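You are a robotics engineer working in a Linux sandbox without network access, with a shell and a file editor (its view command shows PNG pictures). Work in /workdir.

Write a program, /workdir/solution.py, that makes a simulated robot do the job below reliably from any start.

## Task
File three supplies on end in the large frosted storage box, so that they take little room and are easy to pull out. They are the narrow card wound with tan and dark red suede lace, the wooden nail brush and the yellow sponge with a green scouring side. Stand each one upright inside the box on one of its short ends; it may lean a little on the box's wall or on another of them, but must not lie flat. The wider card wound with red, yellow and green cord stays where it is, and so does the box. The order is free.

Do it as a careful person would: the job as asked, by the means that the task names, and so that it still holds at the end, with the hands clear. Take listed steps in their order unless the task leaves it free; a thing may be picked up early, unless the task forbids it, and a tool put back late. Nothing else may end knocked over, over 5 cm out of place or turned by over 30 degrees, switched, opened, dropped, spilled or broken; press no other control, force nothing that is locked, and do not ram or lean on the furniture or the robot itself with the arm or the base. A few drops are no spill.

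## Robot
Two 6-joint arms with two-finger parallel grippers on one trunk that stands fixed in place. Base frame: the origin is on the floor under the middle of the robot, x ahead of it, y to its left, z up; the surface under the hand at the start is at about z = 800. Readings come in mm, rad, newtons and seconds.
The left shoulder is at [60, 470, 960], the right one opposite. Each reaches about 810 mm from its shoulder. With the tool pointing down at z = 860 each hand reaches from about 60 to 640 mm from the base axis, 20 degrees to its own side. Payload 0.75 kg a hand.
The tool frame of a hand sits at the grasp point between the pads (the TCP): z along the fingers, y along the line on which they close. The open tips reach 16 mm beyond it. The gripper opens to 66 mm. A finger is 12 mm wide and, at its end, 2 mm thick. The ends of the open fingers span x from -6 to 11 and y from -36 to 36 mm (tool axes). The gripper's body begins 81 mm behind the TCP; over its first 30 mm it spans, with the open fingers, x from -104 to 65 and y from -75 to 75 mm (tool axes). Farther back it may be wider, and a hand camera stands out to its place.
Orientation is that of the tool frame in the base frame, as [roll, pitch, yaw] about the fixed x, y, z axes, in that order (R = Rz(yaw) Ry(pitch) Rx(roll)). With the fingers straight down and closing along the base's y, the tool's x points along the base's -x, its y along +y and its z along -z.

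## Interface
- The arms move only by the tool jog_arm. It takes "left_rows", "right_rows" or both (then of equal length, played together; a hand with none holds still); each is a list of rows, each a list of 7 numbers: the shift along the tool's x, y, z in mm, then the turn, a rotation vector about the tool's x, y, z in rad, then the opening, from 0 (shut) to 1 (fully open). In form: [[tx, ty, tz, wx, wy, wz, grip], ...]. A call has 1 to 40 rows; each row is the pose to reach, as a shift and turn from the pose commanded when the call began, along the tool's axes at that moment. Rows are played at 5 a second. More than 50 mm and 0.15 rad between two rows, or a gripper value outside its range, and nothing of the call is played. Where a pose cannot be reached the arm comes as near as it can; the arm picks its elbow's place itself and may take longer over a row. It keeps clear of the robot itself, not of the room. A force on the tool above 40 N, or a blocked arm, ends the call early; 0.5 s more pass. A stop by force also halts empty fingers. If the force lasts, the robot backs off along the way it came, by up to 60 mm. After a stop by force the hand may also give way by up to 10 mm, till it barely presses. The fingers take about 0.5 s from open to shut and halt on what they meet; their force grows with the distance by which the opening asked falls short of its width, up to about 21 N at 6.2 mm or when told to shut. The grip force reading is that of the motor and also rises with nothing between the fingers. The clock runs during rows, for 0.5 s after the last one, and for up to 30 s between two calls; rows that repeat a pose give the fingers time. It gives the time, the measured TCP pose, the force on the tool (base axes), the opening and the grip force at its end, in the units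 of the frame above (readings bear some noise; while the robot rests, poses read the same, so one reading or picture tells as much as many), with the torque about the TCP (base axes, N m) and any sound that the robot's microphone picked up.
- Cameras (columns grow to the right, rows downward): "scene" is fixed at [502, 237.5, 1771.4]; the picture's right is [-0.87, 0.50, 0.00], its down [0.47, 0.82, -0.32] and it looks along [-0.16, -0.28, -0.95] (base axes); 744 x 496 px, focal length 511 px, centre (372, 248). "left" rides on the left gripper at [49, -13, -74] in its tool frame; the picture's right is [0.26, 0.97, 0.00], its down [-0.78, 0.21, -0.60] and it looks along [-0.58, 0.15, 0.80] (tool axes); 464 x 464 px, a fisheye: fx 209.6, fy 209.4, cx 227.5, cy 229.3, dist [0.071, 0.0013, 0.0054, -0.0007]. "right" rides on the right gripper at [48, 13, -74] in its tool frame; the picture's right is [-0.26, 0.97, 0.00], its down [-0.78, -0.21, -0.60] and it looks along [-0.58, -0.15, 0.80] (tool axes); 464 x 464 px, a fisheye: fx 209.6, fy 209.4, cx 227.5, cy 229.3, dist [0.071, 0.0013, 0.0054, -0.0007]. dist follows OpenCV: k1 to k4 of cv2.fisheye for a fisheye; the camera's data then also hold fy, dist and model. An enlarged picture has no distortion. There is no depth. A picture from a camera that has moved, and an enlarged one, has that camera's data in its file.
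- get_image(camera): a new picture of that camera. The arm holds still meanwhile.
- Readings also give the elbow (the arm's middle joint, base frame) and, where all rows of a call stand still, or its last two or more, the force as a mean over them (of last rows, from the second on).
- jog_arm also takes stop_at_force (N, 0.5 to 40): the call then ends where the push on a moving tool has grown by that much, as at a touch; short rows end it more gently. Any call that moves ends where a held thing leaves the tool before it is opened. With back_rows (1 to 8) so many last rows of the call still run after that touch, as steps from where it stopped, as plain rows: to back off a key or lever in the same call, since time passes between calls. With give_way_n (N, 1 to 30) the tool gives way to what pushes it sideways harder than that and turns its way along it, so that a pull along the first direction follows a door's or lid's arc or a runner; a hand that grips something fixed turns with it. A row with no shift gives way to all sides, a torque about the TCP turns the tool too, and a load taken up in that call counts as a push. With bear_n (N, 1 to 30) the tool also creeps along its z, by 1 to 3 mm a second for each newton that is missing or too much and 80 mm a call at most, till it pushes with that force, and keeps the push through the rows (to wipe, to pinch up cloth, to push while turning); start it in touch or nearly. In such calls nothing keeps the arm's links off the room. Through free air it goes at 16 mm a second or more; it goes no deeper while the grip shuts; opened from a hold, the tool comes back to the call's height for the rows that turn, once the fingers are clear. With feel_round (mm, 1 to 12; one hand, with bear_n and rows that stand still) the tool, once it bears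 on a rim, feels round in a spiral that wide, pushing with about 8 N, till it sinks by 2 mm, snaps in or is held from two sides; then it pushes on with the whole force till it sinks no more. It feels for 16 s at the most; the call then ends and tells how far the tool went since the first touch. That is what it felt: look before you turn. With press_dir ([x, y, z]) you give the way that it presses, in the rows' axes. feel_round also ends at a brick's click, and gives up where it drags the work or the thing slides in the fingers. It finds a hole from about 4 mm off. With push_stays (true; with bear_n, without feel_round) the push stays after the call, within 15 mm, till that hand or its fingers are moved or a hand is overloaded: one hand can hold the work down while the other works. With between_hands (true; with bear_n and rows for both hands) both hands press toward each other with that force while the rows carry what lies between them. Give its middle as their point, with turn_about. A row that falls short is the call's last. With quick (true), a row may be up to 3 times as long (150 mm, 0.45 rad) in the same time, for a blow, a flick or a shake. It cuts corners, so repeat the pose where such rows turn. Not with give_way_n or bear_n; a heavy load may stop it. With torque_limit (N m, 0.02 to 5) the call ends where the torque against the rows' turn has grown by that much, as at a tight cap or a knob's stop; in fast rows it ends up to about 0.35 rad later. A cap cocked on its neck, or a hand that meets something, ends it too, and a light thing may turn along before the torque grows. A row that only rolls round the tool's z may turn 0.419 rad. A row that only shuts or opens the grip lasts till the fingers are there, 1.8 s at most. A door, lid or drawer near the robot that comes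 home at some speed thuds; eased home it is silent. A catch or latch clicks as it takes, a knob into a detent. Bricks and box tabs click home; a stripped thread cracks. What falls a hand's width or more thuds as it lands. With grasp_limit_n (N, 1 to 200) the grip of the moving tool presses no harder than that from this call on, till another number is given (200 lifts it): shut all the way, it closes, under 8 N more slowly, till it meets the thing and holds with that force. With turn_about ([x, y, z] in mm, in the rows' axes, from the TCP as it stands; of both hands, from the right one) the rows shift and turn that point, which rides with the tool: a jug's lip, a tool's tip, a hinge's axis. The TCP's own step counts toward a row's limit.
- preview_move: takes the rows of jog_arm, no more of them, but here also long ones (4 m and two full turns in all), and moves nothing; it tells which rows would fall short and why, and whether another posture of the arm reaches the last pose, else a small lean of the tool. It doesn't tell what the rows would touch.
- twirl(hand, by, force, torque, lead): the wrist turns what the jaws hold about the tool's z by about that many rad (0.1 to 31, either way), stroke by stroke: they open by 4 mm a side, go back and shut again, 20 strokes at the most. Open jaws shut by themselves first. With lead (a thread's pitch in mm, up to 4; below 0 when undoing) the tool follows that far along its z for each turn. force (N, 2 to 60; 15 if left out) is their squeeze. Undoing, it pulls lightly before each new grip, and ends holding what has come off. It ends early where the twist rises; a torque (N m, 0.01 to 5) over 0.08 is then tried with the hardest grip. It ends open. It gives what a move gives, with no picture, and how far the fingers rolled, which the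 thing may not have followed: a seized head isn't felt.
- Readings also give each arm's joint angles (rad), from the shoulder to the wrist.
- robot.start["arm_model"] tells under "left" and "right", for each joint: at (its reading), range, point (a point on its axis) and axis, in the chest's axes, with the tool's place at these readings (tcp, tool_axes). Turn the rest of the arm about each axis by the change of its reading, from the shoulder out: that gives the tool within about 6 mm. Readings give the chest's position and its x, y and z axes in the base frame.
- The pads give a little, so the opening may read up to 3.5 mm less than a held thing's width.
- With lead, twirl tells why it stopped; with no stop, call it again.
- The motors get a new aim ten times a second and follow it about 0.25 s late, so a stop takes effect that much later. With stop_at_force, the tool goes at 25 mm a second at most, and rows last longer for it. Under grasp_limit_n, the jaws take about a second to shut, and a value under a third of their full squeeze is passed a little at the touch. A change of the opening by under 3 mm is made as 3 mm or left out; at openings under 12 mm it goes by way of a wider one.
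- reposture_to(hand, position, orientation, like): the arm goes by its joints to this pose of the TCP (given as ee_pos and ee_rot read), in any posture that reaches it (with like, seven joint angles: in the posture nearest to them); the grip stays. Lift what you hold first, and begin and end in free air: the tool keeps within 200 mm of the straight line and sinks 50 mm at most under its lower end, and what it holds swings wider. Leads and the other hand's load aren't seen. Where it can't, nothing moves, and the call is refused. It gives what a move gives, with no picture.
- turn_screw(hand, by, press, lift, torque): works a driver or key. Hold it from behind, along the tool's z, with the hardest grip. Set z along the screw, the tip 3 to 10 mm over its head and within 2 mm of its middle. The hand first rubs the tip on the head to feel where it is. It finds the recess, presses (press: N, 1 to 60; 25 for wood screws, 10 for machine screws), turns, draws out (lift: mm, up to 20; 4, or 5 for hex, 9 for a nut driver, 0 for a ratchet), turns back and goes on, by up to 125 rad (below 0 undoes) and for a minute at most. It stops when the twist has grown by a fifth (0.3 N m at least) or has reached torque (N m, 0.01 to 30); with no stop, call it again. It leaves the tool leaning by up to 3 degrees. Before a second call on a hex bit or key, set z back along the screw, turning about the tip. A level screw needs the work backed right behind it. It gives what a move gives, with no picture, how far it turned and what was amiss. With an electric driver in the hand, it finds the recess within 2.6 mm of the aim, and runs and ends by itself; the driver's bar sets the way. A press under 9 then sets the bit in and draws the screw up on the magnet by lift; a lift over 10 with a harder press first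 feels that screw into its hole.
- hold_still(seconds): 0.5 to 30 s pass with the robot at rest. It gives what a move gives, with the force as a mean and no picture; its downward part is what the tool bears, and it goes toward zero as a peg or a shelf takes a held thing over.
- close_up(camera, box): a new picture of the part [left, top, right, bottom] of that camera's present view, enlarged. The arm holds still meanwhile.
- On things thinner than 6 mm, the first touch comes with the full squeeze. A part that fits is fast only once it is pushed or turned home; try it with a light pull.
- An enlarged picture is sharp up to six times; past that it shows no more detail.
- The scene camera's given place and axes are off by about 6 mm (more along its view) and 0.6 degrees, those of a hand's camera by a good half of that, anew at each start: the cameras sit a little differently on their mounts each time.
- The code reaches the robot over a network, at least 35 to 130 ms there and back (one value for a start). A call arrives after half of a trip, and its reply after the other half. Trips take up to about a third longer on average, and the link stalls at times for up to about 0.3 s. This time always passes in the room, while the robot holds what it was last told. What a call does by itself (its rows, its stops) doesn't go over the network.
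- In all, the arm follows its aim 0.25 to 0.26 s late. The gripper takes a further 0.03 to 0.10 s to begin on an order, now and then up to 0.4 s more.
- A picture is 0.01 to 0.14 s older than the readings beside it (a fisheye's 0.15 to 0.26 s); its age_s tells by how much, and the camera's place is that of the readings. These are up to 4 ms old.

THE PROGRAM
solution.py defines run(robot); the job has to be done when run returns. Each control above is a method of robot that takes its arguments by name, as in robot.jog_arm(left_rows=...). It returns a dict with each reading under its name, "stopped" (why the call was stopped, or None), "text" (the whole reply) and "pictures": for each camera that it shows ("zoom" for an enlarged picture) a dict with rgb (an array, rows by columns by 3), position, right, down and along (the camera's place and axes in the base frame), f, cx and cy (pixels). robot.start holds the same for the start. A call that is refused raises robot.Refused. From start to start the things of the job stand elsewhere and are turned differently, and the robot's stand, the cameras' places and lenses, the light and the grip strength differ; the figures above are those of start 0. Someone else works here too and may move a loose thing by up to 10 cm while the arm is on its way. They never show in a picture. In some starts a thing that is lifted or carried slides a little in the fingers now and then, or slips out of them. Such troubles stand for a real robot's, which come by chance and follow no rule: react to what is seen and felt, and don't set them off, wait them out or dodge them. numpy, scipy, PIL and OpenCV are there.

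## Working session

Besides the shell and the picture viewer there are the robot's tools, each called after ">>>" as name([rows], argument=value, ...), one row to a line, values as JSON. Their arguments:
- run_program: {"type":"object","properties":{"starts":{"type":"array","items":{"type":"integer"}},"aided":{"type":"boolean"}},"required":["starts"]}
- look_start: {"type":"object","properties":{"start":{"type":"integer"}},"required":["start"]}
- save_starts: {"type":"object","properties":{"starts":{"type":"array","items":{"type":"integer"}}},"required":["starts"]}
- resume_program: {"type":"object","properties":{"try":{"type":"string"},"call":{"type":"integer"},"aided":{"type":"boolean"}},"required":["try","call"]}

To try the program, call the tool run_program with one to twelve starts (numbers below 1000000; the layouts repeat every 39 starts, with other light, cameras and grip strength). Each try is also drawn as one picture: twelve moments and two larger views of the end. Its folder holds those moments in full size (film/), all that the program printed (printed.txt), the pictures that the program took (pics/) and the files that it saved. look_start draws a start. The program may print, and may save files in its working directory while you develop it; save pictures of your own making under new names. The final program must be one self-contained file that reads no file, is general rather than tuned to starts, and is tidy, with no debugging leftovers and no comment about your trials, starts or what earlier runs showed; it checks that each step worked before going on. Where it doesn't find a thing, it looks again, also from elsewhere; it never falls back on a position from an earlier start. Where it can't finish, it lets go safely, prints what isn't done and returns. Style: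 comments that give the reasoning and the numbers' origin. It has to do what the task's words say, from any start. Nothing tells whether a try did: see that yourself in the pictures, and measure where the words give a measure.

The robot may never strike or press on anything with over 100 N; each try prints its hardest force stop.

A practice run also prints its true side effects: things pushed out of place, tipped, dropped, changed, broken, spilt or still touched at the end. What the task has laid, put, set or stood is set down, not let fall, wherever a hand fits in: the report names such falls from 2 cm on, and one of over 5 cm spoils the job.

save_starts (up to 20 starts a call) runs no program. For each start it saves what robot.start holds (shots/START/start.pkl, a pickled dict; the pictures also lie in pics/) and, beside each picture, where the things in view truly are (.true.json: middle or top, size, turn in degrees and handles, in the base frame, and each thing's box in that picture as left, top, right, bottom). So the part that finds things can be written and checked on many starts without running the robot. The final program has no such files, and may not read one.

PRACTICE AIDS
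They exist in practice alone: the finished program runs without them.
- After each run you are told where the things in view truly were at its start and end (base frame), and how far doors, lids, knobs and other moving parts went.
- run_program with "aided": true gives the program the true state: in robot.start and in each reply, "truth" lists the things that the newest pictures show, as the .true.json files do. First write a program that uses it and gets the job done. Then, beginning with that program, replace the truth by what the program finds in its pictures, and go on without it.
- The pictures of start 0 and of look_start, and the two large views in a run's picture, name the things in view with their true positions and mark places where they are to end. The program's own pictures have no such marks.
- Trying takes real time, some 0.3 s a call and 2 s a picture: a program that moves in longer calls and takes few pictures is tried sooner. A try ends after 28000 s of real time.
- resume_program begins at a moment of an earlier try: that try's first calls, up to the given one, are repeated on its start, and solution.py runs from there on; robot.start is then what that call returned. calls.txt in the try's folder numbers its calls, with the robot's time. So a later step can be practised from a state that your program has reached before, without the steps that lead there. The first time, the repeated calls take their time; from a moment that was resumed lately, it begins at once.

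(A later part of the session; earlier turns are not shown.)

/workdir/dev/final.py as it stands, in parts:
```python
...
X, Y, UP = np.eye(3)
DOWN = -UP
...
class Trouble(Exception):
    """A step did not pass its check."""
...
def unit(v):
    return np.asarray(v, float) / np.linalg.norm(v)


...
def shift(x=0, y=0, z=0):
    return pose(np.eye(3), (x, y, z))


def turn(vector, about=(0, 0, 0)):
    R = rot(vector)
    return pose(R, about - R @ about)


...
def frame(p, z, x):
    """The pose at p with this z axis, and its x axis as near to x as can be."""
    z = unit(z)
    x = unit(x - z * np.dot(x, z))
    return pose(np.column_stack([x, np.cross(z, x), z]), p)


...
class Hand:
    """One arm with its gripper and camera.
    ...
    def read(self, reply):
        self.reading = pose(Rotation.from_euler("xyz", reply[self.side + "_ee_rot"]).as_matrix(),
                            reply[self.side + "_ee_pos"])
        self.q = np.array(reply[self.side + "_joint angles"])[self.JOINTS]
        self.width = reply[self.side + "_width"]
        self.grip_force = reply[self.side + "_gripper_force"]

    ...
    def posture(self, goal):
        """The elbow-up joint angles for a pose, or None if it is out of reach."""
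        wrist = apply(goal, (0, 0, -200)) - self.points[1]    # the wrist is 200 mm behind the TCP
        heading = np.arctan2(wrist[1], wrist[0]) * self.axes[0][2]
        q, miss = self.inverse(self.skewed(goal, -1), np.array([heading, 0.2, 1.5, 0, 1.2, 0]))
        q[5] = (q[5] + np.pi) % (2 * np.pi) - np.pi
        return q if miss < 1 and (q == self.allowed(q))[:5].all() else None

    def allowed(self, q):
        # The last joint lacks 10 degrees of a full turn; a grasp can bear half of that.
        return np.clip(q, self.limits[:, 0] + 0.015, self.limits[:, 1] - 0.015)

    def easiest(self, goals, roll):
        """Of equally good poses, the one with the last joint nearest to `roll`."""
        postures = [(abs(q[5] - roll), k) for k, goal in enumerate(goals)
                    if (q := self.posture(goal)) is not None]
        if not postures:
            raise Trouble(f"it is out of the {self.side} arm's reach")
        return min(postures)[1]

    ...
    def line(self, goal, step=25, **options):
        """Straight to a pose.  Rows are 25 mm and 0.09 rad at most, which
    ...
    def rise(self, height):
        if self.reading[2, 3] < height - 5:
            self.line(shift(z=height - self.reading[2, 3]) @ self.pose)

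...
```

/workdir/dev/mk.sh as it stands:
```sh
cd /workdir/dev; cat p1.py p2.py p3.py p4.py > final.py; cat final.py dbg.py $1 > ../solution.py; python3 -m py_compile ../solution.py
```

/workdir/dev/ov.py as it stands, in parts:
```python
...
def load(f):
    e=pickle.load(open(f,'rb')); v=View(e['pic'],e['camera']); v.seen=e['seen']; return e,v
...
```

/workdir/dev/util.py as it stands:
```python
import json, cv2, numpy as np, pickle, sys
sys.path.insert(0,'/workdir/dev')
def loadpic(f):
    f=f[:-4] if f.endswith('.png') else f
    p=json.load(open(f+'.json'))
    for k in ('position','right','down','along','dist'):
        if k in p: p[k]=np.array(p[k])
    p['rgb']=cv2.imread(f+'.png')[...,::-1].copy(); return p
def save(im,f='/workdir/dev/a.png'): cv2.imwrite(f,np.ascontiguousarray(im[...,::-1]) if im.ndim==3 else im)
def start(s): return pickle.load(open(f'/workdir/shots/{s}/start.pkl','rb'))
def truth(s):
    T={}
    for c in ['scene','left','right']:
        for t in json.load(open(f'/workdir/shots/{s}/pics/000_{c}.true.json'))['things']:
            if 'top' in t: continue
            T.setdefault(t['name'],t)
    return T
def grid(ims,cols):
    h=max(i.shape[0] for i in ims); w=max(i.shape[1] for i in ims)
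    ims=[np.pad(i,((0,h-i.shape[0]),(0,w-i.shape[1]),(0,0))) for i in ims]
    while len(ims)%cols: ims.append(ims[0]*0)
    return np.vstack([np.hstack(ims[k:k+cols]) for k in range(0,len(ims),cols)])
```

>>> run_program(starts=[0], aided=true)

```text
start 0: the program ran to its end; ended at 242 s after 152 calls; force stops 0; side effects: none; picture: runs/015_start0/film.png
truly, at the start (base frame, mm): suede lace card middle [365.0, 87.0, 812.0], turned 13.0 degrees; frosted storage box top [412.0, -172.0, 803.0], turned 95.0 degrees; nail brush middle [451.0, 150.0, 817.0], turned -100.0 degrees; sponge middle [451.0, 285.0, 816.0]; frosted storage box middle [412.0, -172.0, 852.0], turned 95.0 degrees; polishing cloth middle [618.0, 60.0, 813.0], its own corners [[680.0, 45.0, 811.0], [662.0, 106.0, 815.0], [549.0, 93.0, 811.0], [571.0, 11.0, 811.0]], 46% lying open; rouge cloth middle [624.0, 65.0, 813.0], its own corners [[689.0, 52.0, 813.0], [670.0, 106.0, 813.0], [561.0, 77.0, 814.0], [575.0, 22.0, 813.0]], 100% lying open; clear cord bag middle [701.0, -52.0, 822.0]
truly, at the end (base frame, mm): suede lace card middle [464.0, -313.0, 858.0], turned -175.0 degrees; frosted storage box top [412.0, -172.0, 803.0], turned 95.0 degrees; nail brush middle [386.0, -311.0, 851.0], turned -82.0 degrees; sponge middle [456.0, -256.0, 851.0]; frosted storage box middle [412.0, -172.0, 852.0], turned 95.0 degrees; coil winder crank middle [703.0, -420.0, 903.0], turned to 0.0 degrees (shut 0.0, open 360.0); polishing cloth middle [618.0, 60.0, 813.0], its own corners [[680.0, 45.0, 811.0], [662.0, 106.0, 815.0], [549.0, 93.0, 811.0], [571.0, 11.0, 811.0]], 46% lying open; rouge cloth middle [624.0, 65.0, 813.0], its own corners [[689.0, 52.0,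 813.0], [670.0, 106.0, 813.0], [561.0, 77.0, 814.0], [575.0, 22.0, 813.0]], 100% lying open; clear cord bag middle [701.0, -52.0, 822.0]; copper wire reel middle [734.0, -370.0, 848.0], turned to 0.0 degrees (shut 0.0, open 360.0); gold chain spool middle [724.0, 149.0, 834.0], turned -90.0 degrees; ring dish middle [590.0, 500.0, 808.0], turned -90.0 degrees; leather cord card middle [730.0, -35.0, 817.0], turned -90.0 degrees
truly, parts that move: coil winder crank turns from 0 (shut) to 360 (open) degrees: 0 at the start, 0 to 0 on the way, 0 at the end; copper wire reel turns from 0 (shut) to 360 (open) degrees: 0 at the start, 0 to 0 on the way, 0 at the end; punch guide turns from 0 (shut) to 100 (open) degrees: -0 at the start, -0 to -0 on the way, -0 at the end; punch case lid turns from 0 (shut) to 105 (open) degrees: -0 at the start, -0 to -0 on the way, -0 at the end
```

```bash
cd /workdir/dev; cat ../runs/015_start0/out.txt; ls ../runs/015_start0/film
```

```text
    1 [4] survey Box 0.81 [ -2.4  -4.7 -12.4] [ 0.  -0.2  0. ] 
    2 identify Card 0.70 rest 0 [367.  82. 792.] 107
    3 identify Card 0.38 rest 0 [354. 120. 798.] -73
    4 identify Card 0.19 rest 0 [381. 113. 800.] -153
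    5 identify Card 0.29 rest 0 [217. 174. 800.] -90
    6 identify Sponge 1.00 rest 0 [450. 278. 795.] 74
    7 identify Brush 0.80 rest 0 [450. 143. 792.] 81
    8 [13] calibrate tips 0.95 [-0.1 -3.   4.5] [ 0.2  0.  -0.1] 
    9 [14] overlook Box 0.70 [ 12.3 -12.4  -5.9] [-4.  -1.1 -6.5] 
      skew right [4.  1.1 6.5]
   10 [18] calibrate tips 0.97 [ 6.3 -0.  -7.7] [-0.2 -0.   0.3] 
   11 [19] pick Card 0.76 [6.1 6.9 5.3] [ 2.5 -2.5 -5.6] 
      skew left [-2.5  2.5  5.6]
      settle 0 [1.  0.9 2. ]
   12 [22] pick Card 0.76 [ 0.1 -0.3  0.3] [-0.7  0.1 -0.9] 
      [23] down {'stop_at_force': 25} False [0.5 0.2 2. ]
      [24] left shut 59.2 12.1
   13 [26] pick Card 0.77 [1.3 0.2 2.8] [-3.   0.6 -0.5] 
  picked ->  [19.   1.   6.5] axis [ 0.999  0.025 -0.035] [-0.036  0.035 -0.999]
      settle 0 [ 0.7 -0.2 -1.7]
   14 [29] hand_over Card 0.52 [-0.8  0.   0. ] [0.7 1.3 0.7] 
   15 [32] hand_over Card 0.89 [ 0.  10.7 -0. ] [1.  1.7 0.9] 
   16 [34] hand_over Card 0.92 [-0.6  0.3 -1. ] [0.5 0.5 0.4] 
      settle 0 [-0.1 -1.1  1.3]
      [38] right shut 1.3 10.4
   17 [41] hand_over Card 0.68 [2.5 1.5 3. ] [-1.5 -0.3 -0.5] 
  handed ->  [-2.3  0.  45.9] axis [ 0.011  0.    -1.   ] [-0.  1.  0.]
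   18 [45] stand Box 0.62 [ 5.4  4.8 -0.2] [ 0.  -0.3  0.1] 
   19 [48] stand Box 0.72 [-3.5 -1.7 -1.7] [-0.5  0.   1.1] 
      settle 0 [-0.5 -0.4  0.2]
      [51] STOP stopped in row 10 (right hand): the force on the tool changed by as much as was asked; the commanded pose now 
      [51] down {'stop_at_force': 3} True [-1.   0.4  5.1]
      touch C[461,-295,858] y-177 t103 N[451,150,817] y-100 t0 S[451,285,816] top832 F[412,-172,852] y95 t0
   20 [60] overlook Box 0.72 [ 5.5  7.8 -1.7] [ 0.6 -0.4 -0.2] 
   21 [61] check_standing Card 0.77 [-7.6 -9.6 -6.2] [ 0.4 -7.5 -0.5] C[464,-313,858] y-175 t83 N[451,150,817] y-100 t0 S[451,285,816] top832 F[412,-172,852] y95 t0
   22 [65] pick Sponge 1.00 [-0.1  8.   4.3] [ 0.3 -0.3 -0.7] 
      settle 0 [ 1.3 -0.1  0.3]
   23 [68] pick Sponge 1.00 [ 1.1 -1.3  1.2] [-0.2  0.1 -0.4] 
      settle 2 [-0.9 -0.6 -0.9]
   24 [72] pick Sponge 1.00 [-0.2  0.2  0.1] [-0.  -0.1  0.1] 
      [73] down {'stop_at_force': 25} False [1.  0.5 1.8]
      [74] left shut 57.6 2.9
   25 [76] pick Sponge 0.90 [ 0.1 -0.7  0.8] [-0.5  0.6  0.2] 
  picked ->  [13.4  0.5  5.8] axis [ 1.    -0.004 -0.018] [-0.019 -0.016 -1.   ]
      settle 0 [-0.3 -1.3 -1.8]
   26 [79] hand_over Sponge 0.88 [-0.2 -0.5  0.2] [-0.3 -0.   0.1] 
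      settle 0 [ 0.4 -0.6  0.6]
      [83] right shut 27.2 2.6
   27 [86] hand_over Sponge 0.99 [ 1.5  5.2 -0.5] [-2.8 -0.8  1.2] 
  handed ->  [-1.1  0.  38.9] axis [-0.004  0.    -1.   ] [0. 1. 0.]
   28 [90] stand Box 0.65 [ 1.5  4.1 -1.6] [-0.   0.3  0.1] 
   29 [93] stand Box 0.77 [-1.6 -0.7  0.6] [0.3 0.1 1.6] 
      settle 0 [1.1 0.3 1.3]
      [96] STOP stopped in row 11 (right hand): the force on the tool changed by as much as was asked; the commanded pose now 
      [96] down {'stop_at_force': 3} True [0.1 0.4 2.5]
      touch C[464,-313,857] y-175 t83 N[451,150,817] y-100 t0 S[461,-256,849] top897 F[412,-172,852] y95 t0
   30 [105] overlook Box 0.71 [ 5.3  6.4 -2.5] [ 0.4 -0.4 -0.2] 
   31 [106] check_standing Card 0.73 [ 0.7  1.3 -4.1] [0.7 0.  0.5] C[464,-313,858] y-175 t83 N[451,150,817] y-100 t0 S[456,-256,851] top899 F[412,-172,852] y95 t0
   32 [107] check_standing Sponge 0.73 [-0.8 -5.5 -3.4] [-1.   1.4 -0.3] C[464,-313,858] y-175 t83 N[451,150,817] y-100 t0 S[456,-256,851] top899 F[412,-172,852] y95 t0
   33 [111] pick Brush 0.79 [ 0.6 10.7  2.2] [-0.   0.  -0.9] 
      settle 0 [1.1 1.9 0.3]
   34 [114] pick Brush 0.83 [ 0.7 -1.3  2.5] [-0.4  0.4 -0.3] 
      settle 0 [-0.3 -0.   0.8]
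   35 [116] pick Brush 0.82 [0.  0.  0.2] [-0.2  0.2  0.1] 
      [117] down {'stop_at_force': 25} False [ 0.4 -0.3  0.9]
      [118] left shut 35.2 13.7
   36 [120] pick Brush 0.83 [-0.5 -1.   2.4] [-0.2  0.9  0.6] 
  picked ->  [15.8  0.9 11.6] axis [ 1.    -0.007 -0.006] [-0.006 -0.019 -1.   ]
      settle 0 [ 0.7 -0.4 -2.9]
   37 [123] hand_over Brush 0.91 [0.3 0.  2.3] [-1.4 -0.8  1. ] 
      settle 0 [-0.2 -0.1  0.7]
      [127] right shut 35.5 12.4
   38 [130] hand_over Brush 0.98 [1.4 0.3 0.5] [ 1.8 -1.8  0.8] 
  handed ->  [-5.8  0.  38.6] axis [-0.029 -0.    -1.   ] [ 1.    -0.    -0.029]
   39 [134] stand Box 0.79 [8.1 6.  1.8] [ 0.3 -1.4  0.5] 
   40 [137] stand Box 0.93 [-5.5 -0.1  1. ] [-0.1  0.3  1.2] 
      settle 0 [-0.5 -0.2 -0.7]
      [140] STOP stopped in row 10 (right hand): the force on the tool changed by as much as was asked; the commanded pose now 
      [140] down {'stop_at_force': 3} True [-1.1 -0.   3.2]
      touch C[464,-313,857] y-175 t83 N[387,-297,853] y77 t97 S[456,-256,851] top899 F[412,-172,852] y95 t0
   41 [149] overlook Box 0.71 [ 5.3  6.3 -2.4] [ 0.5 -0.4 -0.2] 
   42 [150] check_standing Card 0.74 [ 1.5 -2.  -5.4] [0.8 1.1 0.8] C[464,-313,858] y-175 t83 N[386,-311,851] y-82 t81 S[456,-256,851] top899 F[412,-172,852] y95 t0
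   43 [151] check_standing Sponge 0.92 [ 0.2 -6.3  1.8] [-8.9 -1.   2.2] C[464,-313,858] y-175 t83 N[386,-311,851] y-82 t81 S[456,-256,851] top899 F[412,-172,852] y95 t0
   44 [152] check_standing Brush 0.98 [ -0.8 -14.1 -12.2] [6.3 0.6 3.1] C[464,-313,858] y-175 t83 N[386,-311,851] y-82 t81 S[456,-256,851] top899 F[412,-172,852] y95 t0
00_0s.png
01_17s.png
02_38s.png
03_49s.png
04_71s.png
05_89s.png
06_107s.png
07_127s.png
08_153s.png
09_173s.png
10_205s.png
11_242s.png
```

View /workdir/runs/015_start0/film.png

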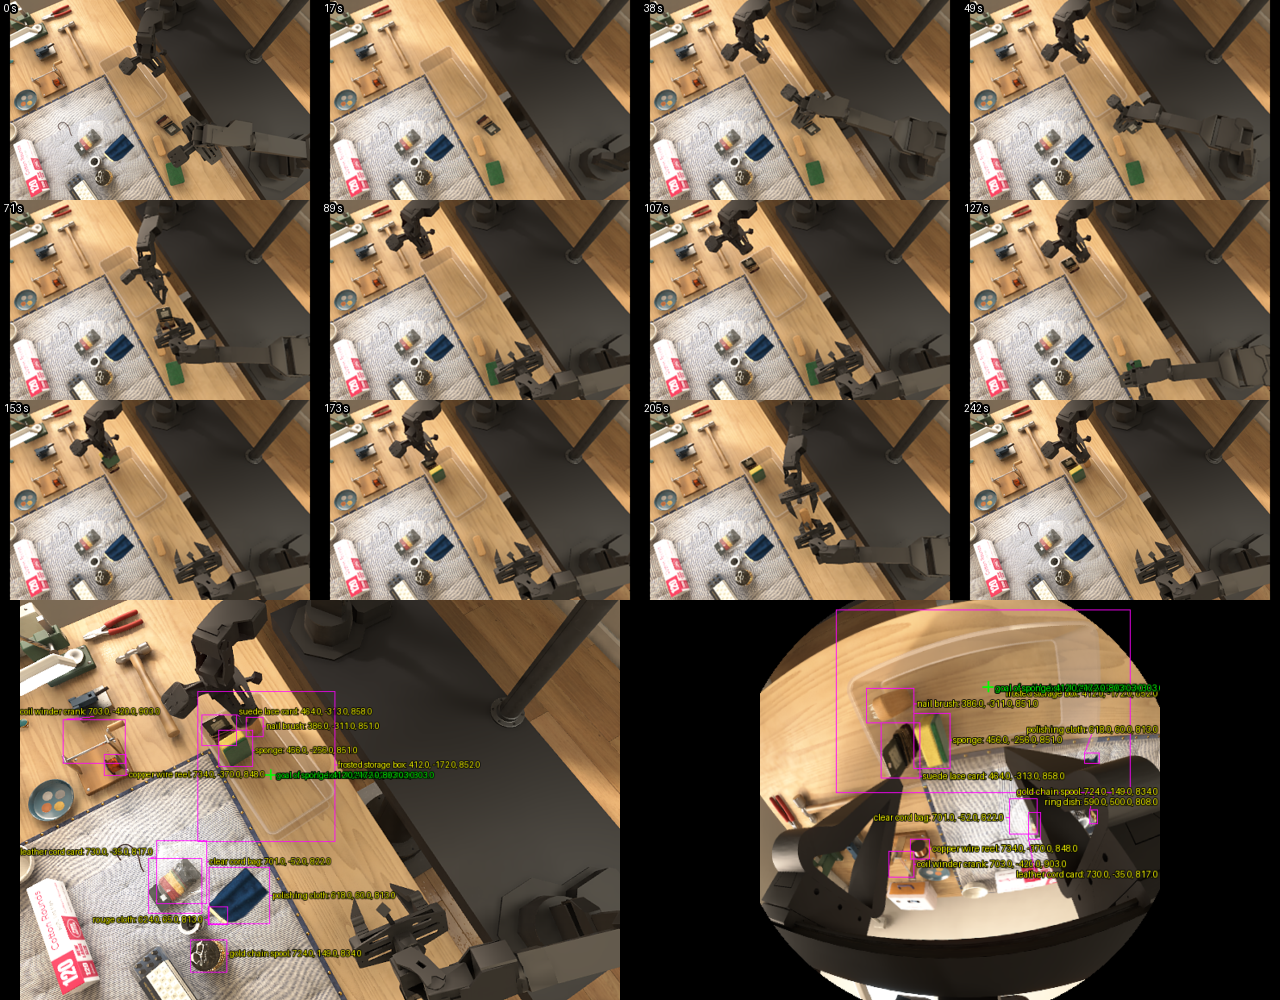

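```bash
cd /workdir/dev; python3 ov.py 015 4 380 15 17 21 32 38 42 43 44; python3 - <<'E'
import pickle
e=pickle.load(open('/workdir/runs/015_start0/v044_check_standing_Brush.pkl','rb'))
for k,t in e['truth'].items(): print(t)
E
```

```text
{'name': 'suede lace card', 'centre': [464.0, -313.0, 858.0], 'size': [65.0, 111.0, 24.0], 'yaw': -175.0, 'tilt': 83, 'foot_top_z': [799.0, 916.0]}
{'name': 'nail brush', 'centre': [386.0, -311.0, 851.0], 'size': [95.0, 36.0, 34.0], 'yaw': -82.0, 'tilt': 81, 'foot_top_z': [801.0, 900.0]}
{'name': 'sponge', 'centre': [456.0, -256.0, 851.0], 'corners': [[489.0, -270.0, 819.0], [486.0, -238.0, 884.0], [423.0, -243.0, 885.0], [426.0, -275.0, 817.0]], 'top_z': 899.0}
{'name': 'frosted storage box', 'centre': [412.0, -172.0, 852.0], 'size': [328.0, 173.0, 105.0], 'yaw': 95.0, 'tilt': 0, 'foot_top_z': [800.0, 905.0]}
```

View /workdir/dev/a.png

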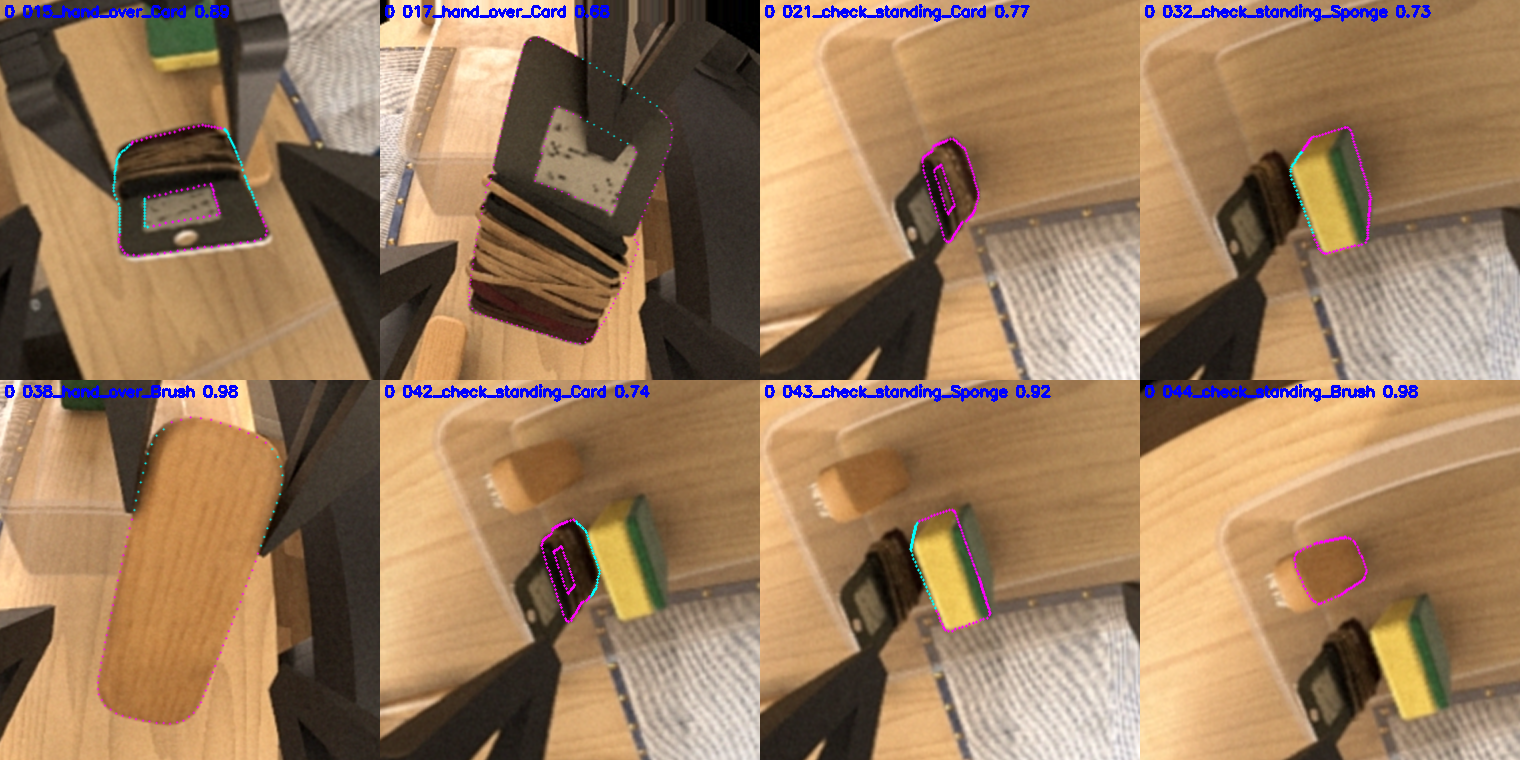

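```bash
cd /workdir/dev; python3 - <<'E'
from util import *
import numpy as np
for s in range(0,39,3):
    p=start(s)['pictures']['scene']; print(s,np.round(p['position']),np.round(p['along'],2),round(p['f']))
E
cat util.py | head -40
```

```text
0 [ 502.  238. 1771.] [-0.16 -0.28 -0.95] 511
3 [  -4.  134. 1811.] [ 0.32 -0.05 -0.95] 629
6 [ 522. -154. 1824.] [-0.14  0.17 -0.98] 444
9 [ 519.  -46. 1888.] [-0.16  0.15 -0.98] 470
12 [ 510. -382. 1899.] [-0.18  0.33 -0.93] 534
15 [ 513.  190. 1809.] [-0.24 -0.09 -0.97] 681
18 [ 325. -169. 1870.] [-0.01  0.16 -0.99] 426
21 [ 282.  -34. 1887.] [ 0.01  0.19 -0.98] 409
24 [ 605.  -85. 1831.] [-0.31  0.12 -0.94] 652
27 [ 742.  279. 2118.] [-0.33 -0.18 -0.93] 681
30 [ 245.  -85. 1927.] [ 0.05  0.16 -0.99] 491
33 [ 6.490e+02 -1.000e+00  1.841e+03] [-0.39 -0.01 -0.92] 681
36 [-100.  209. 1799.] [ 0.36 -0.14 -0.92] 585
import json, cv2, numpy as np, pickle, sys
sys.path.insert(0,'/workdir/dev')
def loadpic(f):
    f=f[:-4] if f.endswith('.png') else f
    p=json.load(open(f+'.json'))
    for k in ('position','right','down','along','dist'):
        if k in p: p[k]=np.array(p[k])
    p['rgb']=cv2.imread(f+'.png')[...,::-1].copy(); return p
def save(im,f='/workdir/dev/a.png'): cv2.imwrite(f,np.ascontiguousarray(im[...,::-1]) if im.ndim==3 else im)
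def start(s): return pickle.load(open(f'/workdir/shots/{s}/start.pkl','rb'))
def truth(s):
    T={}
    for c in ['scene','left','right']:
        for t in json.load(open(f'/workdir/shots/{s}/pics/000_{c}.true.json'))['things']:
            if 'top' in t: continue
            T.setdefault(t['name'],t)
    return T
def grid(ims,cols):
    h=max(i.shape[0] for i in ims); w=max(i.shape[1] for i in ims)
    ims=[np.pad(i,((0,h-i.shape[0]),(0,w-i.shape[1]),(0,0))) for i in ims]
    while len(ims)%cols: ims.append(ims[0]*0)
    return np.vstack([np.hstack(ims[k:k+cols]) for k in range(0,len(ims),cols)])
```

```bash
cd /workdir/dev; cat > t20.py <<'E'
from util import *
exec(open('final.py').read())
class R: start=start(0)
L,Rr=Hand(R,'left'),Hand(R,'right')
for z in (830,1015):
  print('z',z)
  for x in range(220,521,50):
    print(x,''.join({(0,0):'.',(1,0):'L',(0,1):'R',(1,1):'B'}[tuple(int(h.posture(frame((x,y,z),DOWN,-X)) is not None) for h in (L,Rr))] for y in range(-300,301,20)))
print('    '+''.join('0' if y==0 else '|' if y%100==0 else ' ' for y in range(-300,301,20)))
for s in range(39):
    t=truth(s); b=t['frosted storage box']; print(s,b['centre'][:2],b['yaw'],end='; ')
E
python3 t20.py
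```

```text
z 830
220 RRRRRRRRRRBBBBBBBBBBBLLLLLLLLLL
270 RRRRRRRRRRRBBBBBBBBBLLLLLLLLLLL
320 RRRRRRRRRRRRBBBBBBBLLLLLLLLLLLL
370 RRRRRRRRRRRRRBBBBBLLLLLLLLLLLLL
420 RRRRRRRRRRRRRRRBLLLLLLLLLLLLLLL
470 RRRRRRRRRRRRRR...LLLLLLLLLLLLLL
520 RRRRRRRRRRR.........LLLLLLLLLLL
z 1015
220 RRRRRRRRRRRRRBBBBBLLLLLLLLLLLLL
270 RRRRRRRRRRRRRRBBBLLLLLLLLLLLLLL
320 RRRRRRRRRRRRRRRBLLLLLLLLLLLLLLL
370 RRRRRRRRRRRRRRR.LLLLLLLLLLLLLLL
420 RRRRRRRRRRRRR.....LLLLLLLLLLLLL
470 RRRRRRRRRR...........LLLLLLLLLL
520 RRRRRRR.................LLLLLLL
    |    |    |    0    |    |    |
0 [412.0, -172.0] 95.0; 1 [349.0, -171.0] 71.0; 2 [364.0, -183.0] -84.0; 3 [368.0, -163.0] 80.0; 4 [319.0, -186.0] -113.0; 5 [394.0, -80.0] 110.0; 6 [438.0, -237.0] -99.0; 7 [324.0, -99.0] 70.0; 8 [332.0, -171.0] 77.0; 9 [384.0, -207.0] -106.0; 10 [336.0, -236.0] -90.0; 11 [356.0, -161.0] -76.0; Traceback (most recent call last):
  File "/workdir/dev/t20.py", line 11, in <module>
    t=truth(s); b=t['frosted storage box']; print(s,b['centre'][:2],b['yaw'],end='; ')
                  ~^^^^^^^^^^^^^^^^^^^^^^^
KeyError: 'frosted storage box'
```

```bash
cd /workdir/dev; python3 - <<'E'
from util import *
m=start(0)['arm_model']['left']; print(np.round(m['range'],2)); print(np.round(m['point']))
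E
python3 - <<'E'
s=open('/workdir/dev/p3.py').read()
s=s.replace('''    def easiest(self, goals, roll):''','''    def leaned(self, goal):
        """The pose, with the wrist leaned toward the shoulder as little as brings it within reach."""
        axis = unit(np.cross(goal[:3, 3] - self.points[1], UP))
        for degrees in range(0, 50, 4):
            T = turn(axis * np.radians(degrees), goal[:3, 3]) @ goal
            if self.posture(T) is not None:
                return T
        raise Trouble(f"it is out of the {self.side} arm's reach")

    def easiest(self, goals, roll):''')
s=s.replace('''        return q if miss < 1 and (q == self.allowed(q))[:5].all() else None''','''        # A nearly straight elbow would turn every small correction into a large one.
        return q if miss < 1 and q[2] > 0.3 and (q == self.allowed(q))[:5].all() else None''')
s=s.replace('''            self.line(shift(z=height - self.reading[2, 3]) @ self.pose)''','''            self.line(self.leaned(shift(z=height - self.reading[2, 3]) @ self.pose))''')
open('/workdir/dev/p3.py','w').write(s)
E
sh mk.sh; cat > t20.py <<'E'
from util import *
exec(open('final.py').read())
class R: start=start(0)
L,Rr=Hand(R,'left'),Hand(R,'right')
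for y in (200,100,50,0,-30,-40,-60):
    q=L.posture(frame((370,y,830),DOWN,-X)); print(y,None if q is None else q.round(2))
T=L.leaned(frame((450,-30,1015),DOWN,-X)); print(T.round(2))
E
python3 t20.py
```

```text
[[-3.05  3.05]
 [-1.82  1.22]
 [ 0.    0.  ]
 [ 0.03  3.11]
 [-3.05  3.05]
 [-1.83  2.2 ]
 [-3.05  3.05]]
[[ 60. 470. -48.]
 [ 60. 470.   0.]
 [ 60. 470.   0.]
 [123. 418. 295.]
 [276. 291. 310.]
 [353. 227. 318.]
 [352. 228. 213.]]
200 [0.72 0.41 1.82 0.   0.92 0.71]
100 [0.87 0.6  1.47 0.   1.07 0.87]
50 [0.93 0.73 1.23 0.   1.18 0.93]
0 [0.99 0.9  0.91 0.   1.33 0.99]
-30 [1.02 1.05 0.62 0.   1.48 1.01]
-40 [1.02 1.13 0.45 0.   1.56 1.02]
-60 None
[[-9.700e-01  4.000e-02  2.500e-01  4.500e+02]
 [-4.000e-02  9.500e-01 -3.200e-01 -3.000e+01]
 [-2.500e-01 -3.200e-01 -9.100e-01  1.015e+03]
 [ 0.000e+00  0.000e+00  0.000e+00  1.000e+00]]
```

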